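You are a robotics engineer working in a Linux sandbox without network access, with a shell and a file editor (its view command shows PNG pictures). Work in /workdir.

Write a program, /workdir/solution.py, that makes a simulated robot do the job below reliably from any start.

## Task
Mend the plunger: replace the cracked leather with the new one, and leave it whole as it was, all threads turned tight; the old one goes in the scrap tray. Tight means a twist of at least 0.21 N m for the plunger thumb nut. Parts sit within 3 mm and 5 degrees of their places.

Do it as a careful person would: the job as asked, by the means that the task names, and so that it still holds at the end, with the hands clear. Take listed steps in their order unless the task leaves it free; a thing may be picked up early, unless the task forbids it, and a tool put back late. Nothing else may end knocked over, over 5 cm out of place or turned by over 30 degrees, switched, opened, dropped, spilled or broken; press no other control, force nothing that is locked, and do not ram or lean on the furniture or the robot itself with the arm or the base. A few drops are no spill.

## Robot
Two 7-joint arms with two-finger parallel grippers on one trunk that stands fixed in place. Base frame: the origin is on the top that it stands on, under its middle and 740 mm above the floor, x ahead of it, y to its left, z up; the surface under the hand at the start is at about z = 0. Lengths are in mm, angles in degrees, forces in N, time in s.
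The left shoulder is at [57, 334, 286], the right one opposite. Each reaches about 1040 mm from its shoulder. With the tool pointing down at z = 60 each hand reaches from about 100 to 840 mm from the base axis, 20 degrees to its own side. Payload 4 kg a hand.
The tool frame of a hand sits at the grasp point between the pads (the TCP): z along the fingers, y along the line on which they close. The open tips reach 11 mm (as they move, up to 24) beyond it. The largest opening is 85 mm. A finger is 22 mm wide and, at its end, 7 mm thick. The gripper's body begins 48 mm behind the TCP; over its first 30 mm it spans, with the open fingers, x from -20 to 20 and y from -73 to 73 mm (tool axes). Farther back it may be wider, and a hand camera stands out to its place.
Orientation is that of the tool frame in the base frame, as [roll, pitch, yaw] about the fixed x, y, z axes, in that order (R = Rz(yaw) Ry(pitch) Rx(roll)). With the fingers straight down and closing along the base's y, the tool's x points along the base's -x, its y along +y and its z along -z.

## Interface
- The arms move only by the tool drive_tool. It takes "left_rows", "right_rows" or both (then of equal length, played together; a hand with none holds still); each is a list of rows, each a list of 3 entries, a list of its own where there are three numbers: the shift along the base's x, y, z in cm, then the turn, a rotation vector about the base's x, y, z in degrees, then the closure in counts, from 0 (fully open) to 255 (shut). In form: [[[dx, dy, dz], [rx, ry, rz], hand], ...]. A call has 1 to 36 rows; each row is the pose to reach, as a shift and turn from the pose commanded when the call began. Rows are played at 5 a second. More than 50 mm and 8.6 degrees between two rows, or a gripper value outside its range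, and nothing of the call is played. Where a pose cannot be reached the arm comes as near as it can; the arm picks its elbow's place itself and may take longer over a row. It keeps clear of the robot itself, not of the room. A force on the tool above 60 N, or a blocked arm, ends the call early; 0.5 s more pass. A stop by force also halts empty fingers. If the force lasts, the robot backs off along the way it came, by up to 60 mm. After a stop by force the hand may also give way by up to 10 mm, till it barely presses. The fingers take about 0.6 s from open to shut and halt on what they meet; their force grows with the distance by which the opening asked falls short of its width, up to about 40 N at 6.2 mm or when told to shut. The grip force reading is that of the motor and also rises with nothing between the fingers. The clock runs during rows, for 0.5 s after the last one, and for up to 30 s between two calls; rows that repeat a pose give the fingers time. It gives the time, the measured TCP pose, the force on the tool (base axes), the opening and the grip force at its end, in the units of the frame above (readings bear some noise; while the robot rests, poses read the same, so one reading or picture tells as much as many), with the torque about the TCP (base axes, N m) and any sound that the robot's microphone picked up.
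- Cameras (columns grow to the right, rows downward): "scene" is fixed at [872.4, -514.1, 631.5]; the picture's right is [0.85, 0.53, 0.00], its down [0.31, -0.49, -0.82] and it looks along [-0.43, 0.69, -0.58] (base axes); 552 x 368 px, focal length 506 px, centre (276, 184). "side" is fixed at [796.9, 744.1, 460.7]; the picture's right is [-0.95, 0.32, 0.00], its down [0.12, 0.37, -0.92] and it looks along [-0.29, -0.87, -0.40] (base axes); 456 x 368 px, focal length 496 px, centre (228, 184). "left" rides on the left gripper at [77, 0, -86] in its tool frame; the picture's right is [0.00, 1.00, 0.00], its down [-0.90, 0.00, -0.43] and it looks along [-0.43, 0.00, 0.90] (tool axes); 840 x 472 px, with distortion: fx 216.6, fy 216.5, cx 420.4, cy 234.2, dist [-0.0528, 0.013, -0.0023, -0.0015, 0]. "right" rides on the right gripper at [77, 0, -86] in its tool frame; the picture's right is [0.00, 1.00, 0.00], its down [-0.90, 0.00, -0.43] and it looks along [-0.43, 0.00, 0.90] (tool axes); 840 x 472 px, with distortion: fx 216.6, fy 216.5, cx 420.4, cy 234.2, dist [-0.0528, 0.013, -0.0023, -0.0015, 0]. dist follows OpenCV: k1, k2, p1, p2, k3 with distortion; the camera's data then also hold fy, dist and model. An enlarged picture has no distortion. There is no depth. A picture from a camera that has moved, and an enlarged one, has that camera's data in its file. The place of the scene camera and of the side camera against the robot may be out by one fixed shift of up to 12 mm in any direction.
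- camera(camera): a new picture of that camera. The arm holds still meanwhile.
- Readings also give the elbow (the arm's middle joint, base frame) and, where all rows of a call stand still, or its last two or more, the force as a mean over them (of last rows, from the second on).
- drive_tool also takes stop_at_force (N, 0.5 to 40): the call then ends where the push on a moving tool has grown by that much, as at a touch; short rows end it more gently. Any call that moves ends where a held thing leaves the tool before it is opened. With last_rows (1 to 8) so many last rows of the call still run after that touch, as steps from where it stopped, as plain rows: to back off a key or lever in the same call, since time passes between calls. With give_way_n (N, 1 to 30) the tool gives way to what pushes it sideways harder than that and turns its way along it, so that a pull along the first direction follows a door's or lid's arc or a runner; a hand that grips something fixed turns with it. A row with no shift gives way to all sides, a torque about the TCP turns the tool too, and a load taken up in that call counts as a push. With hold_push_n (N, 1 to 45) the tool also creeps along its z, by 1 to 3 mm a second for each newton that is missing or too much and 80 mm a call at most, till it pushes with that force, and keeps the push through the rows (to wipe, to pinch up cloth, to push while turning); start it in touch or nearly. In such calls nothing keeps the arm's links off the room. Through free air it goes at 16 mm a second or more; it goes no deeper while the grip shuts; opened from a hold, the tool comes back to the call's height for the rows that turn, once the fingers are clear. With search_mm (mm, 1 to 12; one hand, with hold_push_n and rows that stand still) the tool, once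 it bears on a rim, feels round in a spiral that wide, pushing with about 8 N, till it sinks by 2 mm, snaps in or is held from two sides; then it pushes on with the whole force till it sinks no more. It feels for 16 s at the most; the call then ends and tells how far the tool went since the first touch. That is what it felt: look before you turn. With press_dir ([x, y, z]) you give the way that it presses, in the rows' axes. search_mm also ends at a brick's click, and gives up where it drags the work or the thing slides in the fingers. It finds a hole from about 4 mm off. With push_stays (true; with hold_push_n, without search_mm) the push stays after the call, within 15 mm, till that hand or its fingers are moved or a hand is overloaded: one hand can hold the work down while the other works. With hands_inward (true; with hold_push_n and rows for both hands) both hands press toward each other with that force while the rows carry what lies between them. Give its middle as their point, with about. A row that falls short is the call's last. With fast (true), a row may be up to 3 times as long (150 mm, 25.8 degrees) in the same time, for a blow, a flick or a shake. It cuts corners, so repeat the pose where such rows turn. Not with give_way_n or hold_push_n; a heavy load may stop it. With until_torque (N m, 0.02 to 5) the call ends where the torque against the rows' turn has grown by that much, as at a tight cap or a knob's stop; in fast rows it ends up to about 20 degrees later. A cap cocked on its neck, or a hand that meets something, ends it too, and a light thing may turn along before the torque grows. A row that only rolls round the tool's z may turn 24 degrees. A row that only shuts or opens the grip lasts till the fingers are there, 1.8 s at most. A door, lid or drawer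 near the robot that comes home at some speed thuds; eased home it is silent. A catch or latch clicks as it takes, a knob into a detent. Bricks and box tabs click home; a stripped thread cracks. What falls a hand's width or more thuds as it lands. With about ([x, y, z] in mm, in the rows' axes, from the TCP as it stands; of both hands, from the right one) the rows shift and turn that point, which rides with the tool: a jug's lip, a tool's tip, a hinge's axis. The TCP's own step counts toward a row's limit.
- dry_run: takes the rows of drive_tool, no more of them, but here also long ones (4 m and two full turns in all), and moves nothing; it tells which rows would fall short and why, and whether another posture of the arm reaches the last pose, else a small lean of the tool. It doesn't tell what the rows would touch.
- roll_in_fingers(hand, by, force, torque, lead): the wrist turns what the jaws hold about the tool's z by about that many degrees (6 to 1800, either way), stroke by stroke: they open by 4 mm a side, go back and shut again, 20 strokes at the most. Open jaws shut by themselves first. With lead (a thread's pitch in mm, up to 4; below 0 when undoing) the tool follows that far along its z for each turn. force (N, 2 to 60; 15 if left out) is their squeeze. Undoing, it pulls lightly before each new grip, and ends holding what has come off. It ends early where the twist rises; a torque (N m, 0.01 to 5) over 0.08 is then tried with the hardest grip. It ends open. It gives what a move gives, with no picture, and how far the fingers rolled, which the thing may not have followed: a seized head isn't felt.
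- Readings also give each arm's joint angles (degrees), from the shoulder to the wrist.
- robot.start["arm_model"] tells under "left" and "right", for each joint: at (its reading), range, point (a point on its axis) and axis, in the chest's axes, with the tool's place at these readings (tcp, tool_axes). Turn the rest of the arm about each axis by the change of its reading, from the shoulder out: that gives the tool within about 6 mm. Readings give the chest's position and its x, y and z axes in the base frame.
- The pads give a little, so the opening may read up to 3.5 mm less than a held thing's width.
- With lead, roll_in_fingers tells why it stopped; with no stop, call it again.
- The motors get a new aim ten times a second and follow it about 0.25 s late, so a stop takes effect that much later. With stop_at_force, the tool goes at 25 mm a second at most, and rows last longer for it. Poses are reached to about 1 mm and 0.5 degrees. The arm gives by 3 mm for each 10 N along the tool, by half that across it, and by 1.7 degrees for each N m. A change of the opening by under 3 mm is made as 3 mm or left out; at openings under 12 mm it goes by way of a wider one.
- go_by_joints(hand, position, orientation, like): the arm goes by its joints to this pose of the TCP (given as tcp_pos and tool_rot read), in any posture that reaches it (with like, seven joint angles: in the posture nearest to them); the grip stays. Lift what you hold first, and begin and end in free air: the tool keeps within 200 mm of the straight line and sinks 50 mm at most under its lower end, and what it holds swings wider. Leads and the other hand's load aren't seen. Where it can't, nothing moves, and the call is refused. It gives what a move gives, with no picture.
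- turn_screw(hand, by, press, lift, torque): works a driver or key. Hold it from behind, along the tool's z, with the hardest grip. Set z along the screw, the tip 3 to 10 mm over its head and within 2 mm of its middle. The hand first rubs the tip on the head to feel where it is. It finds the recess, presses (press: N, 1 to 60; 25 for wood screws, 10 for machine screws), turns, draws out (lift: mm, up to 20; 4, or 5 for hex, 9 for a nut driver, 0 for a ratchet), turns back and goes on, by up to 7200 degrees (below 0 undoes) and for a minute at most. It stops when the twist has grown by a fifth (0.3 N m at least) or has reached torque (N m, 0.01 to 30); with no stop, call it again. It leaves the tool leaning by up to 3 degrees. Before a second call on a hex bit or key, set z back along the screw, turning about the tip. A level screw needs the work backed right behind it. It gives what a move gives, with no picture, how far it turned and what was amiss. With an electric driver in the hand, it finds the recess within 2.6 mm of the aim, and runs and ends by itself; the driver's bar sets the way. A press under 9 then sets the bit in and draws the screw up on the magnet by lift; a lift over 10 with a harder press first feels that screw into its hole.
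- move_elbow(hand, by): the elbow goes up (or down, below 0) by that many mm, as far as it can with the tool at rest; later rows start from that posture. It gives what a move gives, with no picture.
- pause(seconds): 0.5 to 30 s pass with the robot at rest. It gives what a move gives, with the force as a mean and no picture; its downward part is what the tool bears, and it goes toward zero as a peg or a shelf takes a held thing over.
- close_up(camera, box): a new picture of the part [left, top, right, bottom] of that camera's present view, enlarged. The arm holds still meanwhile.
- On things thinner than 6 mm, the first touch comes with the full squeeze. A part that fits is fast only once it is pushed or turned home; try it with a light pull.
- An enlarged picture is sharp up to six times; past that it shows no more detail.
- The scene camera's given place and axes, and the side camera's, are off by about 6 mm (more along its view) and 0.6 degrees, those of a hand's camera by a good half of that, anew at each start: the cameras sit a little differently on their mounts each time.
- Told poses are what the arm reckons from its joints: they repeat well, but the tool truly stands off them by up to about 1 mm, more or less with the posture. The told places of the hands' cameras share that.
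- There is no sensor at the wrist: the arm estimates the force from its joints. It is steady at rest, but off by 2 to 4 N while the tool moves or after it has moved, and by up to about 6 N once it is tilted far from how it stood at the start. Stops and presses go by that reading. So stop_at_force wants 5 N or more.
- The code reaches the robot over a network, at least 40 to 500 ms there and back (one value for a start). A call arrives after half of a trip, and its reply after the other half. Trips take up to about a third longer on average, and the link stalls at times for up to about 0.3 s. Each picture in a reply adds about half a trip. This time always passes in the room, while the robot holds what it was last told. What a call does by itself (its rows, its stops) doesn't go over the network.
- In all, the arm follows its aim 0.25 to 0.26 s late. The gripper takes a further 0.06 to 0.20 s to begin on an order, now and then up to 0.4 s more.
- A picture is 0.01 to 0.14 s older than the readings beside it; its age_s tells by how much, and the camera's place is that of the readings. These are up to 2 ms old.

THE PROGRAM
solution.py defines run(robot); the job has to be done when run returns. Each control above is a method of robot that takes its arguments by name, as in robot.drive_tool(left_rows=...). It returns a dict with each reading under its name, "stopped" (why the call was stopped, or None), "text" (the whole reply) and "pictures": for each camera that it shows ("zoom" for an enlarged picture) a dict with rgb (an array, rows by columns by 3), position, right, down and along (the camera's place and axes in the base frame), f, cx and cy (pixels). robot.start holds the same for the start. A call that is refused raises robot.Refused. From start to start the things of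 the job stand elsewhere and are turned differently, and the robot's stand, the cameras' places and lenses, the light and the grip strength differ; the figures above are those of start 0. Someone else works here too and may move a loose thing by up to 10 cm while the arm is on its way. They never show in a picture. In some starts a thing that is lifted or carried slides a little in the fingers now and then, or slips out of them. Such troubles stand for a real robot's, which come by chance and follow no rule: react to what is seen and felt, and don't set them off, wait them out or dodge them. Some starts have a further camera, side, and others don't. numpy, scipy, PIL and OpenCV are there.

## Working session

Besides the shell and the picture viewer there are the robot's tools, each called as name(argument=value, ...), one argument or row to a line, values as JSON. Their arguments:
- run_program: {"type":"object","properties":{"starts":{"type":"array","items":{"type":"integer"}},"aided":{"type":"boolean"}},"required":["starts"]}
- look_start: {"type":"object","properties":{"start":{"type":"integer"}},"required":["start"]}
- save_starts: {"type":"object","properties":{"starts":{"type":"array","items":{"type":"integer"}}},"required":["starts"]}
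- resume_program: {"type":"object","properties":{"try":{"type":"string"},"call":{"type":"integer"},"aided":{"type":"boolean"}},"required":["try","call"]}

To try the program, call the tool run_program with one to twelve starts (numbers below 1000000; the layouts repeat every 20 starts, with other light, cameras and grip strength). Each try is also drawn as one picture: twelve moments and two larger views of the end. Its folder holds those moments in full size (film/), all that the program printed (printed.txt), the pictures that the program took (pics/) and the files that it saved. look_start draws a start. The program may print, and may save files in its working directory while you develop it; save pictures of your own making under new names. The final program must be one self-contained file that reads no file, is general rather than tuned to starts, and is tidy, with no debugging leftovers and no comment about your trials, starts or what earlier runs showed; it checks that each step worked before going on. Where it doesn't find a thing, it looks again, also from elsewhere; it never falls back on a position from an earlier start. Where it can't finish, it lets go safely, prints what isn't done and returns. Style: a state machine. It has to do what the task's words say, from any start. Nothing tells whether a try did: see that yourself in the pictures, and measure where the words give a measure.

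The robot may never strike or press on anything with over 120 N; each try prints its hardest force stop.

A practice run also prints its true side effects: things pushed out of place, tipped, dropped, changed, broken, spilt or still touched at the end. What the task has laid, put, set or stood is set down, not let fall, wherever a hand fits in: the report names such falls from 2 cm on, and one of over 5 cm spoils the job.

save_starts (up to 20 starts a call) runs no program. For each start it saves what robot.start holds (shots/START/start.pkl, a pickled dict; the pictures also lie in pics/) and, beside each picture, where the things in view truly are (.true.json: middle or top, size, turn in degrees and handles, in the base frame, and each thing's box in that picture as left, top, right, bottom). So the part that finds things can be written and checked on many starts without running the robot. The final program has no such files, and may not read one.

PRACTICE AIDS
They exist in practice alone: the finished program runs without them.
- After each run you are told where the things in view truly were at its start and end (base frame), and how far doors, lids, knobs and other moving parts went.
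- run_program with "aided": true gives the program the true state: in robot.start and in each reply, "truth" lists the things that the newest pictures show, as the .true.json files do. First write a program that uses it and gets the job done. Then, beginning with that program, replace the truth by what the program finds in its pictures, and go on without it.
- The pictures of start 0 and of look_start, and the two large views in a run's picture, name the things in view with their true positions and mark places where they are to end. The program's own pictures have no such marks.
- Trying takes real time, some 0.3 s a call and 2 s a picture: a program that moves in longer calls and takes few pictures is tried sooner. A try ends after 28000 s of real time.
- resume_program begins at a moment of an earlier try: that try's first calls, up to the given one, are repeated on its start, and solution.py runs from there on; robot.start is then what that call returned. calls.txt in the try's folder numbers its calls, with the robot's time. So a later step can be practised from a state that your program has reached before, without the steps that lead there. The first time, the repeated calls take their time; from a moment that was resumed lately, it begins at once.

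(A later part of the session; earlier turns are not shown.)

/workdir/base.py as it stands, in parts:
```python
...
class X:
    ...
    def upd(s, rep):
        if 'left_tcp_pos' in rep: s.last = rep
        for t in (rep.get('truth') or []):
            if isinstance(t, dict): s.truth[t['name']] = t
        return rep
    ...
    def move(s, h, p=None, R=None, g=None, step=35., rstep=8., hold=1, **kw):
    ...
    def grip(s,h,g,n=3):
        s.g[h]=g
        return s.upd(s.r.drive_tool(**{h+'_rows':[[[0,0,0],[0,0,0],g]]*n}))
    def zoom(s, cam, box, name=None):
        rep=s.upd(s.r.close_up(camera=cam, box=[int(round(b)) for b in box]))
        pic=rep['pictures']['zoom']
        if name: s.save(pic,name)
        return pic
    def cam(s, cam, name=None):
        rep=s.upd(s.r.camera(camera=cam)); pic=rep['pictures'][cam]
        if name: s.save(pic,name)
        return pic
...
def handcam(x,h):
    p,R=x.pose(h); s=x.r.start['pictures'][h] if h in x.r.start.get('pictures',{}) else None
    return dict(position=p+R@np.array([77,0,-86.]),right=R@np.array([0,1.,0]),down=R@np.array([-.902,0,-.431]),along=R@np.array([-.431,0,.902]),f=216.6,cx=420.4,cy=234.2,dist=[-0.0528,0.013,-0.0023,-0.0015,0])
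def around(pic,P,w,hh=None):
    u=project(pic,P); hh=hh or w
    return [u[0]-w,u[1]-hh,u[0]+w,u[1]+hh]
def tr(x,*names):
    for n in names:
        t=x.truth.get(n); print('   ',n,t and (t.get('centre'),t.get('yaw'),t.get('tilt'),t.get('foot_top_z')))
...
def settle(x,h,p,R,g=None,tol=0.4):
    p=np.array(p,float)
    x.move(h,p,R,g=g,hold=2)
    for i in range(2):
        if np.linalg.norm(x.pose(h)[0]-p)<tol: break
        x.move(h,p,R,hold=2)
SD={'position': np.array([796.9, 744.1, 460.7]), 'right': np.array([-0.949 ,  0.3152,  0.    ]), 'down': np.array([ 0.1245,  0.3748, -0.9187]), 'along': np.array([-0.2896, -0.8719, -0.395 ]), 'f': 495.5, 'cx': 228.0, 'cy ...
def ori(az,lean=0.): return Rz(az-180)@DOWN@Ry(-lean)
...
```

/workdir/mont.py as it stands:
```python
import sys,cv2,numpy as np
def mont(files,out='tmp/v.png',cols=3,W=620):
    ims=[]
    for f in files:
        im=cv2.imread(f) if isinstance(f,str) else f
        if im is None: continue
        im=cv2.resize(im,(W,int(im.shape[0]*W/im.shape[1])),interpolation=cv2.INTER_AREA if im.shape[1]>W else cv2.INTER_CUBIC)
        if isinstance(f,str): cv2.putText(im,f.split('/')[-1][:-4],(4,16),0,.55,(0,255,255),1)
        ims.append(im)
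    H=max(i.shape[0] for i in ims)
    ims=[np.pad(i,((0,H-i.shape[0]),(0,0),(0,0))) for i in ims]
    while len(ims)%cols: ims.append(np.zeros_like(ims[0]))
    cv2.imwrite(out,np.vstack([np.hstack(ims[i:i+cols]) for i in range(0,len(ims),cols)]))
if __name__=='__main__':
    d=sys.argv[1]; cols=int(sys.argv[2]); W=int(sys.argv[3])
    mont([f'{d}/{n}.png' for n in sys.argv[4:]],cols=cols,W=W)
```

View /workdir/tmp/v.png

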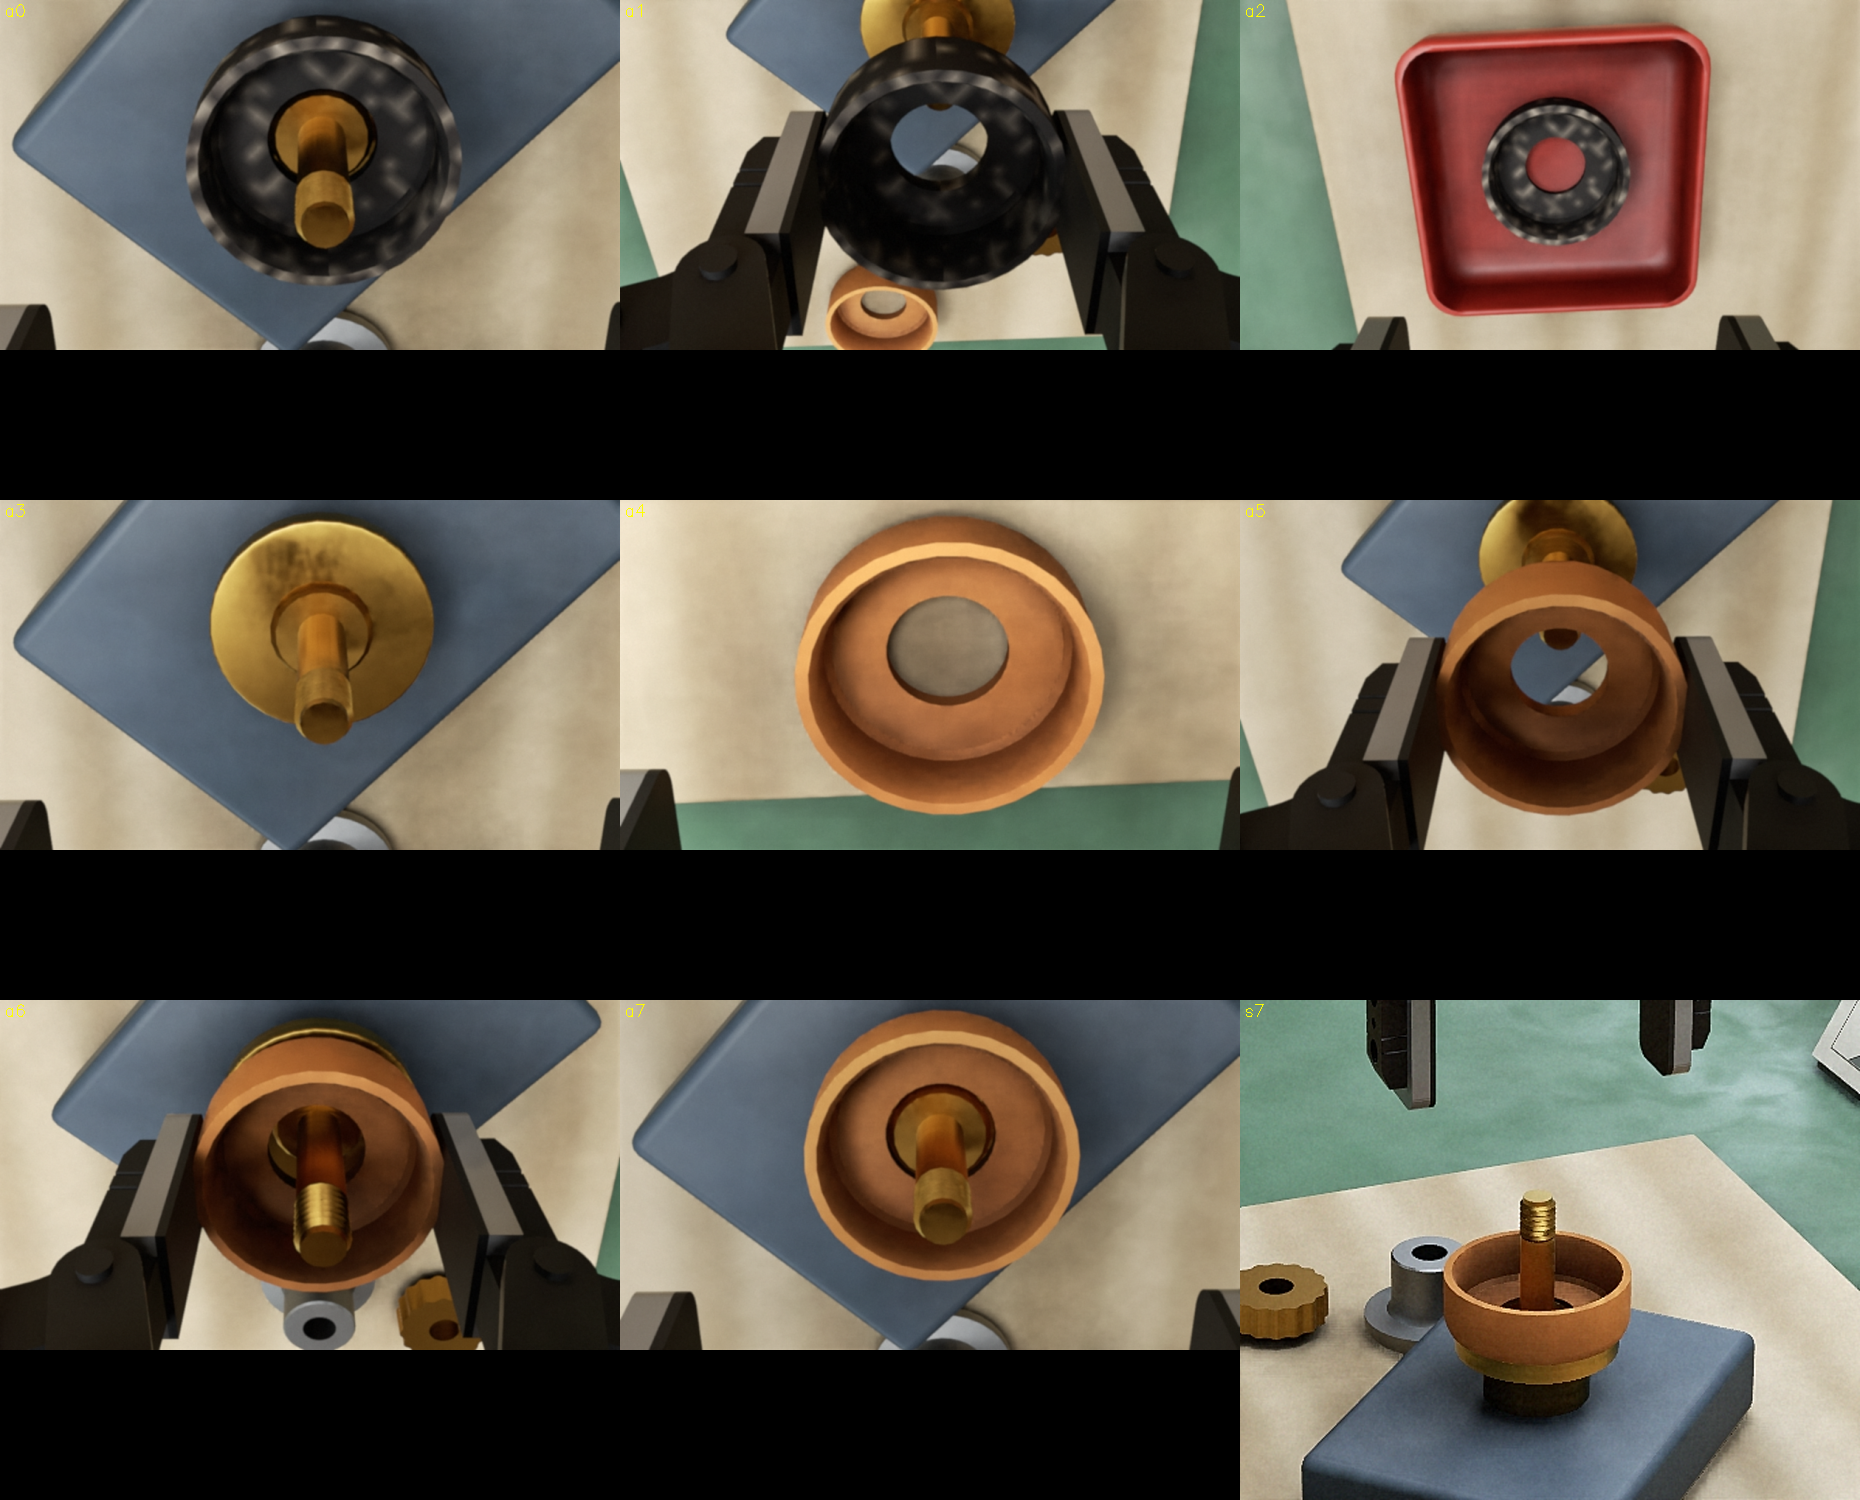

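```bash
cd /workdir && cat >> base.py <<'EOF'
def B_(x,h,tag):
    l=x.last; print(tag,'t',l['time_s'],l[h+'_tcp_pos'],'F',l[h+'_contact_force'],'o',l[h+'_opening'],'g',l[h+'_grip_force'],(l['stopped'] or '')[-90:],[s for s in l['text'].split('\n') if not s.startswith(('left','right','chest','time','stop'))])
EOF
cat > e9.py <<'EOF'
def run(robot):
    x=X(robot); A='right'; sd=SD; P=np.array([543.2,31.7,0]); x.g={A:110,'left':0}; R=ori(90)
    S=np.array([545,-64.3,0])
    x.move(A,S+[0,0,150],ori(0)); R=ori(0); settle(x,A,S+[0,0,90],R)
    x.zoom(A,around(handcam(x,A),S+[0,0,25],70,40),'a0')
    settle(x,A,S+[0,0,49],R); x.grip(A,255); B_(x,A,'spr')
    x.move(A,S+[0,0,160],R); R=ori(90); settle(x,A,P+[1.2,0,148],R); tr(x,'iron spreader')
    x.zoom(A,around(handcam(x,A),P+[0,0,115],70,40),'a1'); tr(x,'iron spreader')
    x.move(A,P+[1.2,0,125],R,stop_at_force=10,step=2); B_(x,A,'on stud')
    x.move(A,P+[1.2,0,96],R,stop_at_force=10,step=2); B_(x,A,'seat'); tr(x,'iron spreader','plunger body')
    x.upd(robot.drive_tool(right_rows=[[[0,0,0],[0,0,0],255]]*8,hold_push_n=20)); B_(x,A,'press'); tr(x,'iron spreader','plunger body','new leather')
    x.grip(A,130); x.move(A,P+[0,0,150],R)
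    x.zoom(A,around(handcam(x,A),P+[0,0,80],70,40),'a2'); tr(x,'iron spreader','plunger body','new leather')
    N=np.array([590,-79.3,0])
    x.move(A,N+[0,0,150],ori(0),g=100); R=ori(0); settle(x,A,N+[0,0,36],R); x.grip(A,255); B_(x,A,'nut')
    x.move(A,N+[0,0,140],R); R=ori(90); settle(x,A,P+[1.0,0,135],R)
    x.zoom(A,around(handcam(x,A),P+[0,0,110],70,40),'a3'); tr(x,'plunger thumb nut')
    x.move(A,P+[1.0,0,118],R,stop_at_force=6,step=2); B_(x,A,'nut on'); tr(x,'plunger thumb nut','plunger body')
    x.zoom('side',around(sd,[543,32,90],38,30),'s4')
    rep=x.upd(robot.roll_in_fingers(hand=A,by=360,force=20,lead=1.5,torque=0.3)); B_(x,A,'roll'); tr(x,'plunger thumb nut','plunger body')
    x.zoom('side',around(sd,[543,32,90],38,30),'s5')
EOF
cat base.py e9.py > solution.py
```

```text
(no output)
```

resume_program(
  try="runs/011_start0",
  call=123,
  aided=true,
)

```text
start 0: the program ran to its end; ended at 524 s after 33 calls; force stops 0; side effects: none; picture: runs/012_start0/film.png
truly, at the start (base frame, mm): plunger body middle [547.0, 37.0, 53.0], turned 47.0 degrees; new leather middle [517.0, -135.0, 18.0], turned -40.0 degrees; iron spreader middle [543.0, 32.0, 74.0], turned 47.0 degrees; plunger thumb nut middle [543.0, 32.0, 94.0], turned 47.0 degrees; cracked leather middle [543.0, 32.0, 66.0], turned 47.0 degrees; scrap top [485.0, 225.0, 13.0], turned 92.0 degrees; plunger leaflet middle [234.0, -28.0, 133.0], turned 93.0 degrees; scrap tray middle [485.0, 225.0, 23.0], turned 92.0 degrees; plunger work board middle [522.0, 61.0, 5.0], turned 92.0 degrees
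truly, at the end (base frame, mm): plunger body middle [548.0, 37.0, 53.0], turned 48.0 degrees; new leather middle [543.0, 32.0, 67.0], turned -41.0 degrees; iron spreader middle [544.0, -70.0, 22.0], turned 54.0 degrees; plunger thumb nut middle [543.0, 32.0, 102.0], turned -106.0 degrees; cracked leather middle [485.0, 226.0, 22.0], turned 47.0 degrees; scrap top [485.0, 224.0, 13.0], turned 92.0 degrees; plunger work board middle [522.0, 61.0, 5.0], turned 92.0 degrees; scrap tray middle [485.0, 224.0, 23.0], turned 92.0 degrees; plunger leaflet middle [234.0, -28.0, 133.0], turned 93.0 degrees
spr t 462.1 [547.9, -73.2, 42.2] F [-2.0, -1.5, 13.8] o 27.6 g 26.6  []
    iron spreader ([544.0, -71.0, 22.0], 54.0, 0, [9.0, 35.0])
    iron spreader ([544.0, -71.0, 22.0], 54.0, 0, [9.0, 35.0])
on stud t 472.7 [544.4, 32.1, 124.8] F [-1.8, -0.6, 1.9] o 27.6 g 26.9  []
seat t 476.2 [544.0, 32.4, 105.2] F [0.9, 0.6, 2.5] o 28.1 g 26.1  as was asked; the commanded pose now lies on the row's line, as far along as the tool got []
    iron spreader ([544.0, -71.0, 22.0], 54.0, 0, [9.0, 35.0])
    plunger body ([548.0, 36.0, 53.0], 48.0, 0, [9.0, 98.0])
press t 478.5 [544.3, 32.6, 105.2] F [-4.4, -4.4, 19.7] o 28.1 g 26.6  []
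    iron spreader ([544.0, -70.0, 22.0], 54.0, 0, [9.0, 35.0])
    plunger body ([548.0, 36.0, 53.0], 48.0, 0, [9.0, 98.0])
    new leather ([544.0, 31.0, 67.0], -42.0, 0, [58.0, 75.0])
    iron spreader ([544.0, -70.0, 22.0], 54.0, 0, [9.0, 35.0])
    plunger body ([548.0, 36.0, 53.0], 48.0, 0, [9.0, 98.0])
    new leather ([544.0, 31.0, 67.0], -42.0, 0, [58.0, 75.0])
nut t 491.5 [589.5, -78.9, 35.3] F [-1.2, -1.0, 1.1] o 31.2 g 39.5  []
    plunger thumb nut ([544.0, 33.0, 115.0], -94.0, 0, [108.0, 122.0])
nut on t 500.4 [543.5, 30.7, 122.5] F [0.0, -2.2, 0.4] o 30.4 g 39.4  as was asked; the commanded pose now lies on the row's line, as far along as the tool got []
    plunger thumb nut ([543.0, 32.0, 104.0], -107.0, 0, [97.0, 111.0])
    plunger body ([548.0, 36.0, 53.0], 48.0, 0, [9.0, 98.0])
roll t 523.4 [543.2, 32.0, 120.5] F [0.1, 0.3, 1.5] o 45.5 g 0.0  ['fingers rolled: 360.0', 'strokes: 3']
    plunger thumb nut ([543.0, 32.0, 102.0], -106.0, 0, [95.0, 109.0])
    plunger body ([548.0, 37.0, 53.0], 48.0, 0, [9.0, 98.0])
```

```bash
cd /workdir; d=$(ls -d runs/* | tail -1); tail -1 $d/calls.txt; python3 mont.py $d 3 520 a0 a1 a2 a3 s4 s5
```

```text
156 523.5 s close_up
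```

View /workdir/tmp/v.png

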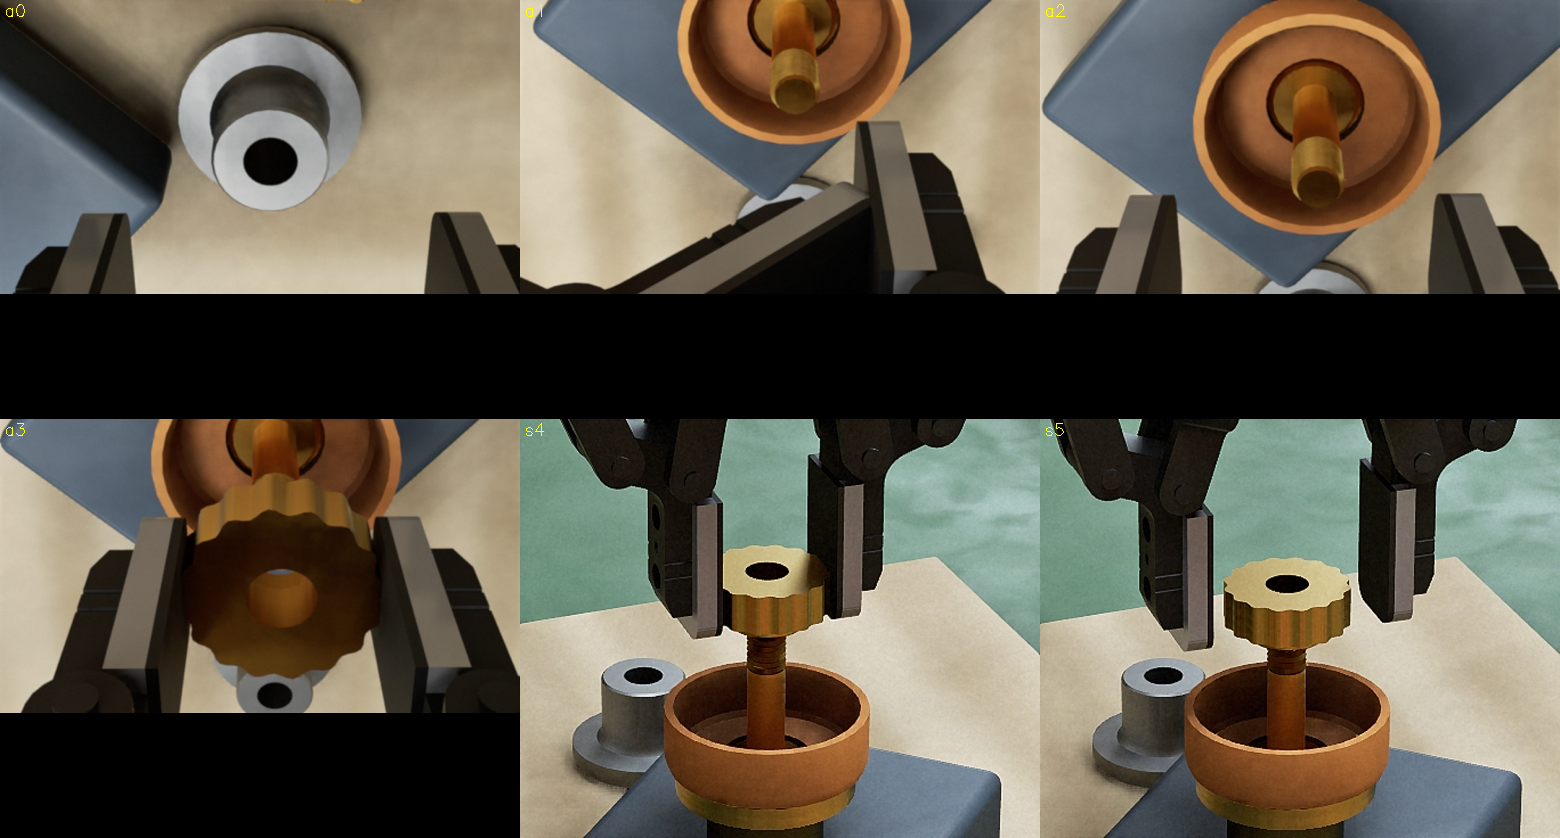

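```bash
cd /workdir && sed -i 's/x.move(A,S+\[0,0,150\],ori(0)); R=ori(0);/x.move(A,S+[0,0,150],ori(90));/' e9.py && python3 - <<'EOF'
s=open('e9.py').read()
s=s[:s.index("    rep=x.upd(robot.roll_in")]
s+='''    for i in range(5):
        rep=x.upd(robot.roll_in_fingers(hand=A,by=1800,force=20,lead=1.5,torque=0.3)); B_(x,A,'roll'); print(rep['stopped'],rep['right_ft_torque'],rep['right_tool_rot']); tr(x,'plunger thumb nut','plunger body')
        if rep['stopped']: break
    x.zoom('side',around(sd,[543,32,90],38,30),'s5'); tr(x,'plunger thumb nut','iron spreader','new leather')
'''
open('e9.py','w').write(s)
EOF
cat base.py e9.py > solution.py
```

```text
(no output)
```

resume_program(
  try="runs/011_start0",
  call=123,
  aided=true,
)

```text
start 0: the program ran to its end; ended at 676 s after 34 calls; force stops 0; side effects: none; picture: runs/013_start0/film.png
truly, at the start (base frame, mm): plunger body middle [547.0, 37.0, 53.0], turned 47.0 degrees; new leather middle [517.0, -135.0, 18.0], turned -40.0 degrees; iron spreader middle [543.0, 32.0, 74.0], turned 47.0 degrees; plunger thumb nut middle [543.0, 32.0, 94.0], turned 47.0 degrees; cracked leather middle [543.0, 32.0, 66.0], turned 47.0 degrees; scrap top [485.0, 225.0, 13.0], turned 92.0 degrees; plunger leaflet middle [234.0, -28.0, 133.0], turned 93.0 degrees; scrap tray middle [485.0, 225.0, 23.0], turned 92.0 degrees; plunger work board middle [522.0, 61.0, 5.0], turned 92.0 degrees
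truly, at the end (base frame, mm): plunger body middle [548.0, 37.0, 53.0], turned 47.0 degrees; new leather middle [544.0, 32.0, 66.0], turned -42.0 degrees; iron spreader middle [544.0, 33.0, 74.0], turned 47.0 degrees; plunger thumb nut middle [543.0, 32.0, 94.0], turned -138.0 degrees; cracked leather middle [485.0, 226.0, 22.0], turned 47.0 degrees; scrap top [485.0, 225.0, 13.0], turned 92.0 degrees; plunger work board middle [522.0, 61.0, 5.0], turned 92.0 degrees; scrap tray middle [485.0, 225.0, 23.0], turned 92.0 degrees; plunger leaflet middle [234.0, -28.0, 133.0], turned 93.0 degrees
([544.0, 32.0, 121.0], 47.0, 1, [107.0, 134.0])
    iron spreader ([544.0, 32.0, 121.0], 47.0, 1, [107.0, 134.0])
on stud t 466.1 [544.3, 31.3, 125.5] F [-1.0, 0.4, 2.1] o 23.9 g 39.8  []
seat t 470.2 [544.0, 31.8, 102.0] F [-2.3, -0.9, 1.2] o 23.9 g 40.1  as was asked; the commanded pose now lies on the row's line, as far along as the tool got []
    iron spreader ([544.0, 32.0, 74.0], 47.0, 0, [61.0, 87.0])
    plunger body ([548.0, 36.0, 53.0], 47.0, 0, [9.0, 98.0])
press t 472.5 [544.1, 32.1, 101.5] F [-7.8, -5.4, 18.6] o 23.9 g 39.8  []
    iron spreader ([544.0, 32.0, 74.0], 47.0, 0, [61.0, 87.0])
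    plunger body ([548.0, 36.0, 53.0], 47.0, 0, [9.0, 98.0])
    new leather ([544.0, 32.0, 66.0], -42.0, 0, [58.0, 75.0])
    iron spreader ([544.0, 32.0, 75.0], 47.0, 0, [62.0, 88.0])
    plunger body ([548.0, 36.0, 53.0], 47.0, 0, [9.0, 98.0])
    new leather ([544.0, 32.0, 67.0], -42.0, 0, [58.0, 75.0])
nut t 485.7 [589.7, -78.8, 35.5] F [0.5, 0.6, 2.8] o 31.2 g 40.6  []
    plunger thumb nut ([544.0, 32.0, 116.0], -94.0, 0, [109.0, 123.0])
nut on t 496.1 [543.6, 31.2, 122.9] F [-0.8, -0.6, 2.6] o 31.2 g 40.5  as was asked; the commanded pose now lies on the row's line, as far along as the tool got []
    plunger thumb nut ([543.0, 32.0, 103.0], -95.0, 0, [96.0, 110.0])
    plunger body ([548.0, 37.0, 53.0], 47.0, 0, [9.0, 98.0])
roll t 561.2 [543.5, 32.0, 118.8] F [-0.6, 1.3, 0.8] o 47.3 g 0.1  ['fingers rolled: 950.0', 'strokes: 6']
None [-0.02, 0.01, 0.03] [179.5, 0.6, -139.7]
    plunger thumb nut ([543.0, 32.0, 100.0], 35.0, 0, [93.0, 107.0])
    plunger body ([548.0, 37.0, 53.0], 47.0, 0, [9.0, 98.0])
roll t 621.3 [543.2, 32.1, 115.9] F [0.0, -2.0, -0.2] o 46.8 g 0.0  ['fingers rolled: 720.0', 'strokes: 5']
None [0.47, -0.11, 0.16] [-179.6, 0.8, -139.3]
    plunger thumb nut ([543.0, 32.0, 97.0], 31.0, 0, [90.0, 104.0])
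    plunger body ([548.0, 37.0, 53.0], 47.0, 0, [9.0, 98.0])
roll t 676.0 [543.1, 31.8, 113.8] F [0.7, -0.4, 1.0] o 46.8 g 0.0 the twist at the wrist rose to the torque asked for ['fingers rolled: 486.0', 'strokes: 5']
the twist at the wrist rose to the torque asked for [0.29, 0.11, -0.02] [-179.1, -0.2, -62.9]
    plunger thumb nut ([543.0, 32.0, 94.0], -138.0, 0, [87.0, 101.0])
    plunger body ([548.0, 37.0, 53.0], 47.0, 0, [9.0, 98.0])
    plunger thumb nut ([543.0, 32.0, 94.0], -138.0, 0, [87.0, 101.0])
    iron spreader ([544.0, 33.0, 74.0], 47.0, 0, [61.0, 87.0])
    new leather ([544.0, 32.0, 66.0], -42.0, 0, [58.0, 75.0])
```

```bash
cd /workdir; d=$(ls -d runs/* | tail -1); tail -6 $d/calls.txt; python3 mont.py $d 3 520 a0 a1 a2 a3 s4 s5
```

```text
152 496.1 s drive_tool
153 496.2 s close_up
154 561.2 s roll_in_fingers
155 621.3 s roll_in_fingers
156 676.0 s roll_in_fingers
157 676.2 s close_up
```

View /workdir/tmp/v.png

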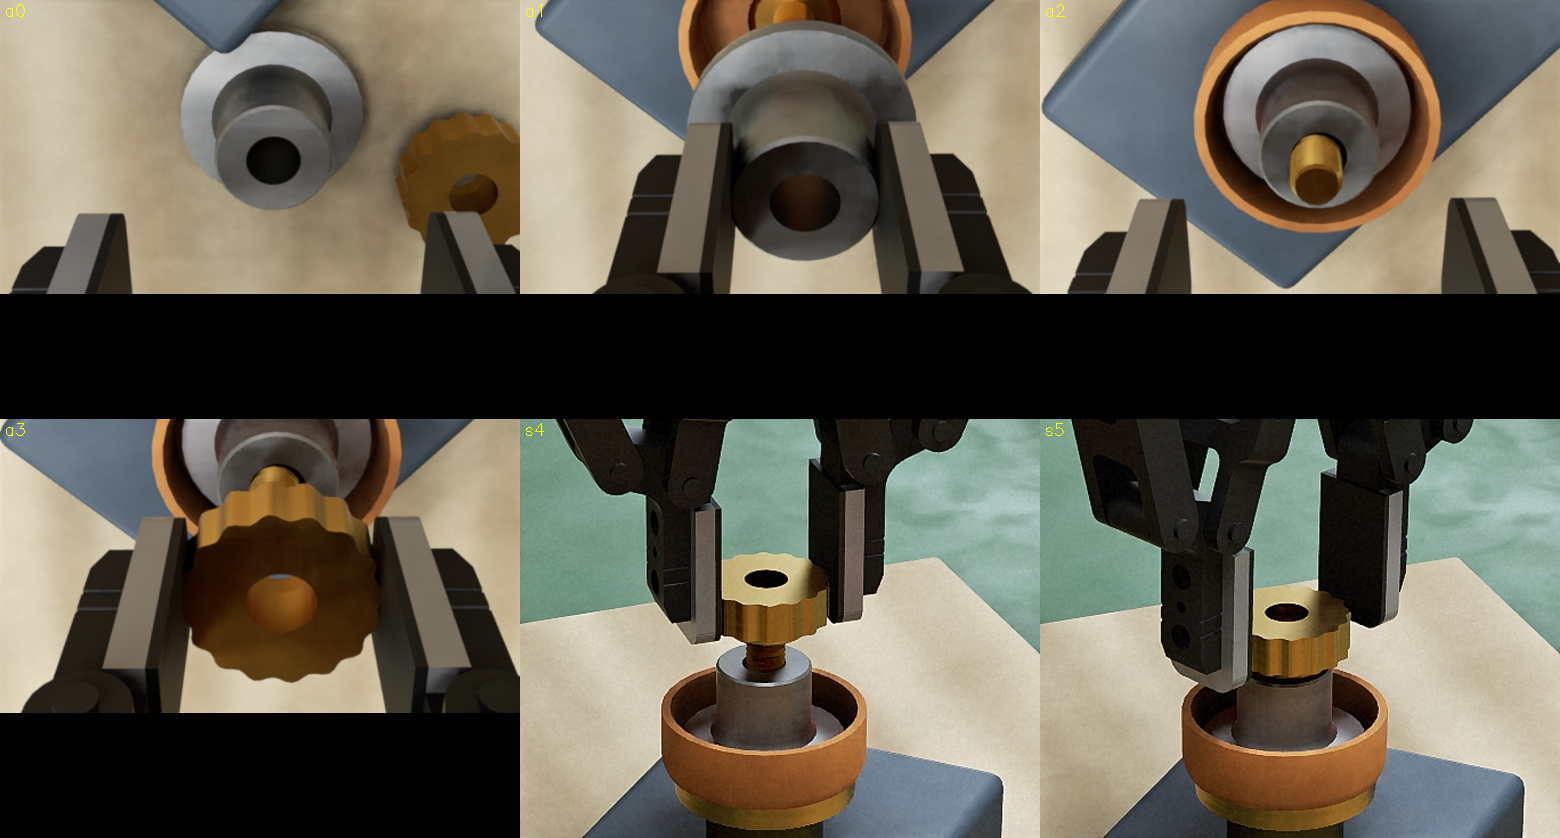

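```bash
cd /workdir && cat > e10.py <<'EOF'
def run(robot):
    x=X(robot); A='right'; x.g={A:255,'left':0}
    def st(tag):
        l=x.last; n=x.truth['plunger thumb nut']; b=x.truth['plunger body']
        return '%s yaw %.1f Tz %.2f o %.1f nut %s body %s %s'%(tag,l['right_tool_rot'][2],l['right_ft_torque'][2],l['right_opening'],n['yaw'],b['yaw'],[s for s in l['text'].split('\n') if not s.startswith(('left','right','chest','time'))])
    def turn(a,n,**k):
        x.upd(robot.drive_tool(right_rows=[[[0,0,0],[0,0,a*min(1,(i+1)/n)],255] for i in range(n+2)],**k))
    x.upd(robot.drive_tool(right_rows=[[[0,0,0],[0,0,15*(i+1)],130] for i in range(6)]))
    for rep in range(7):
        x.grip(A,255); s0=st('grip')
        turn(-8,4); s1=st('turned')
        x.grip(A,135); s2=st('open')
        print(s0,'|',s1,'|',s2)
EOF
cat base.py e10.py > solution.py
```

```text
(no output)
```

resume_program(
  try="runs/013_start0",
  call=157,
  aided=true,
)

```text
start 0: the program ran to its end; ended at 712 s after 22 calls; force stops 0; side effects: none; picture: runs/014_start0/film.png
truly, at the start (base frame, mm): plunger body middle [547.0, 37.0, 53.0], turned 47.0 degrees; new leather middle [517.0, -135.0, 18.0], turned -40.0 degrees; iron spreader middle [543.0, 32.0, 74.0], turned 47.0 degrees; plunger thumb nut middle [543.0, 32.0, 94.0], turned 47.0 degrees; cracked leather middle [543.0, 32.0, 66.0], turned 47.0 degrees; scrap top [485.0, 225.0, 13.0], turned 92.0 degrees; plunger leaflet middle [234.0, -28.0, 133.0], turned 93.0 degrees; scrap tray middle [485.0, 225.0, 23.0], turned 92.0 degrees; plunger work board middle [522.0, 61.0, 5.0], turned 92.0 degrees
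truly, at the end (base frame, mm): plunger body middle [548.0, 37.0, 53.0], turned 47.0 degrees; new leather middle [544.0, 32.0, 66.0], turned -44.0 degrees; iron spreader middle [544.0, 33.0, 74.0], turned 43.0 degrees; plunger thumb nut middle [543.0, 32.0, 94.0], turned -155.0 degrees; cracked leather middle [485.0, 226.0, 22.0], turned 47.0 degrees; scrap top [485.0, 225.0, 13.0], turned 92.0 degrees; plunger work board middle [522.0, 61.0, 5.0], turned 92.0 degrees; scrap tray middle [485.0, 225.0, 23.0], turned 92.0 degrees; plunger leaflet middle [234.0, -28.0, 133.0], turned 93.0 degrees
grip yaw 27.1 Tz -0.05 o 30.4 nut -138.0 body 47.0 [] | turned yaw 19.4 Tz 0.34 o 30.4 nut -144.0 body 47.0 [] | open yaw 18.8 Tz 0.04 o 39.5 nut -144.0 body 47.0 []
grip yaw 18.9 Tz 0.05 o 30.7 nut -144.0 body 47.0 [] | turned yaw 11.6 Tz 0.17 o 30.7 nut -151.0 body 47.0 [] | open yaw 11.0 Tz -0.21 o 39.5 nut -151.0 body 47.0 []
grip yaw 11.0 Tz -0.18 o 30.7 nut -151.0 body 47.0 [] | turned yaw 3.6 Tz 0.30 o 31.2 nut -153.0 body 47.0 [] | open yaw 3.1 Tz -0.08 o 40.3 nut -153.0 body 47.0 []
grip yaw 3.1 Tz 0.13 o 31.2 nut -153.0 body 47.0 [] | turned yaw -4.7 Tz 0.24 o 31.7 nut -154.0 body 47.0 [] | open yaw -5.2 Tz 0.09 o 40.3 nut -154.0 body 47.0 []
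grip yaw -5.2 Tz 0.09 o 31.7 nut -154.0 body 47.0 [] | turned yaw -12.9 Tz 0.09 o 31.2 nut -154.0 body 47.0 [] | open yaw -12.9 Tz -0.12 o 40.0 nut -154.0 body 47.0 []
grip yaw -12.9 Tz -0.17 o 31.2 nut -154.0 body 47.0 [] | turned yaw -20.5 Tz 0.17 o 30.4 nut -154.0 body 47.0 [] | open yaw -21.0 Tz -0.08 o 39.5 nut -154.0 body 47.0 []
grip yaw -21.0 Tz -0.14 o 30.7 nut -154.0 body 47.0 [] | turned yaw -28.2 Tz 0.39 o 31.2 nut -155.0 body 47.0 [] | open yaw -28.8 Tz 0.00 o 40.3 nut -155.0 body 47.0 []
```

```bash
cd /workdir && cat > g1.py <<'EOF'
def run(robot):
    x=X(robot); A='right'
    T=lambda n: np.array(x.truth[n]['centre']) if n in x.truth else None
    def place(cam,az,lean):
        R=ori(az,lean); return np.array(cam,float)-R@np.array([77,0,-86.]),R
    x.move('left',[400,450,340],ori(200),step=45)
    p,R=place([400,-30,410],170,10); x.move(A,p,R,step=45); B_(x,A,'survey')
    x.zoom(A,[210,35,630,272],'sv1'); x.cam('scene','scene')
    P=T('plunger thumb nut')
    def ctx(P,name,az=150):
        p,R=place([P[0]-40*np.cos(np.radians(az-180)),P[1]-40*np.sin(np.radians(az-180)),290],az,0)
        x.move(A,p,R,step=45); x.zoom(A,[280,75,560,233],name); B_(x,A,name)
    ctx(P,'ctx_nut')
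    for k,az in enumerate((150,30,-90)):
        P=T('plunger thumb nut'); x.move(A,[P[0],P[1],140],ori(az),step=45,hold=2)
        x.zoom(A,around(handcam(x,A),[P[0],P[1],88],80,45),'nut%d'%k); print(T('plunger thumb nut'),x.last['right_tcp_pos'],x.last['right_tool_rot'],x.last['right_joint angles'])
    x.move(A,[P[0],P[1],200],ori(30),step=45)
    L=T('new leather'); ctx(L,'ctx_new'); print('new',L,T('new leather'),x.truth['new leather']['tilt'])
    L=T('new leather'); x.move(A,[L[0],L[1],200],ori(90),step=45);  x.move(A,[L[0],L[1],85],ori(90),step=45,hold=2)
    x.zoom(A,around(handcam(x,A),L,80,45),'new'); print('new',L,T('new leather'))
    x.move(A,[L[0],L[1],250],ori(120),step=45)
    if P[0]>610 and P[1]<-100:
        p,R=place([600,-200,380],170,15); x.move(A,p,R,step=45); x.zoom(A,[210,35,630,272],'sv2'); B_(x,A,'sv2'); print(T('scrap tray'))
    print({n:t.get('centre') for n,t in x.truth.items()})
EOF
cat base.py g1.py > solution.py
```

```text
(no output)
```

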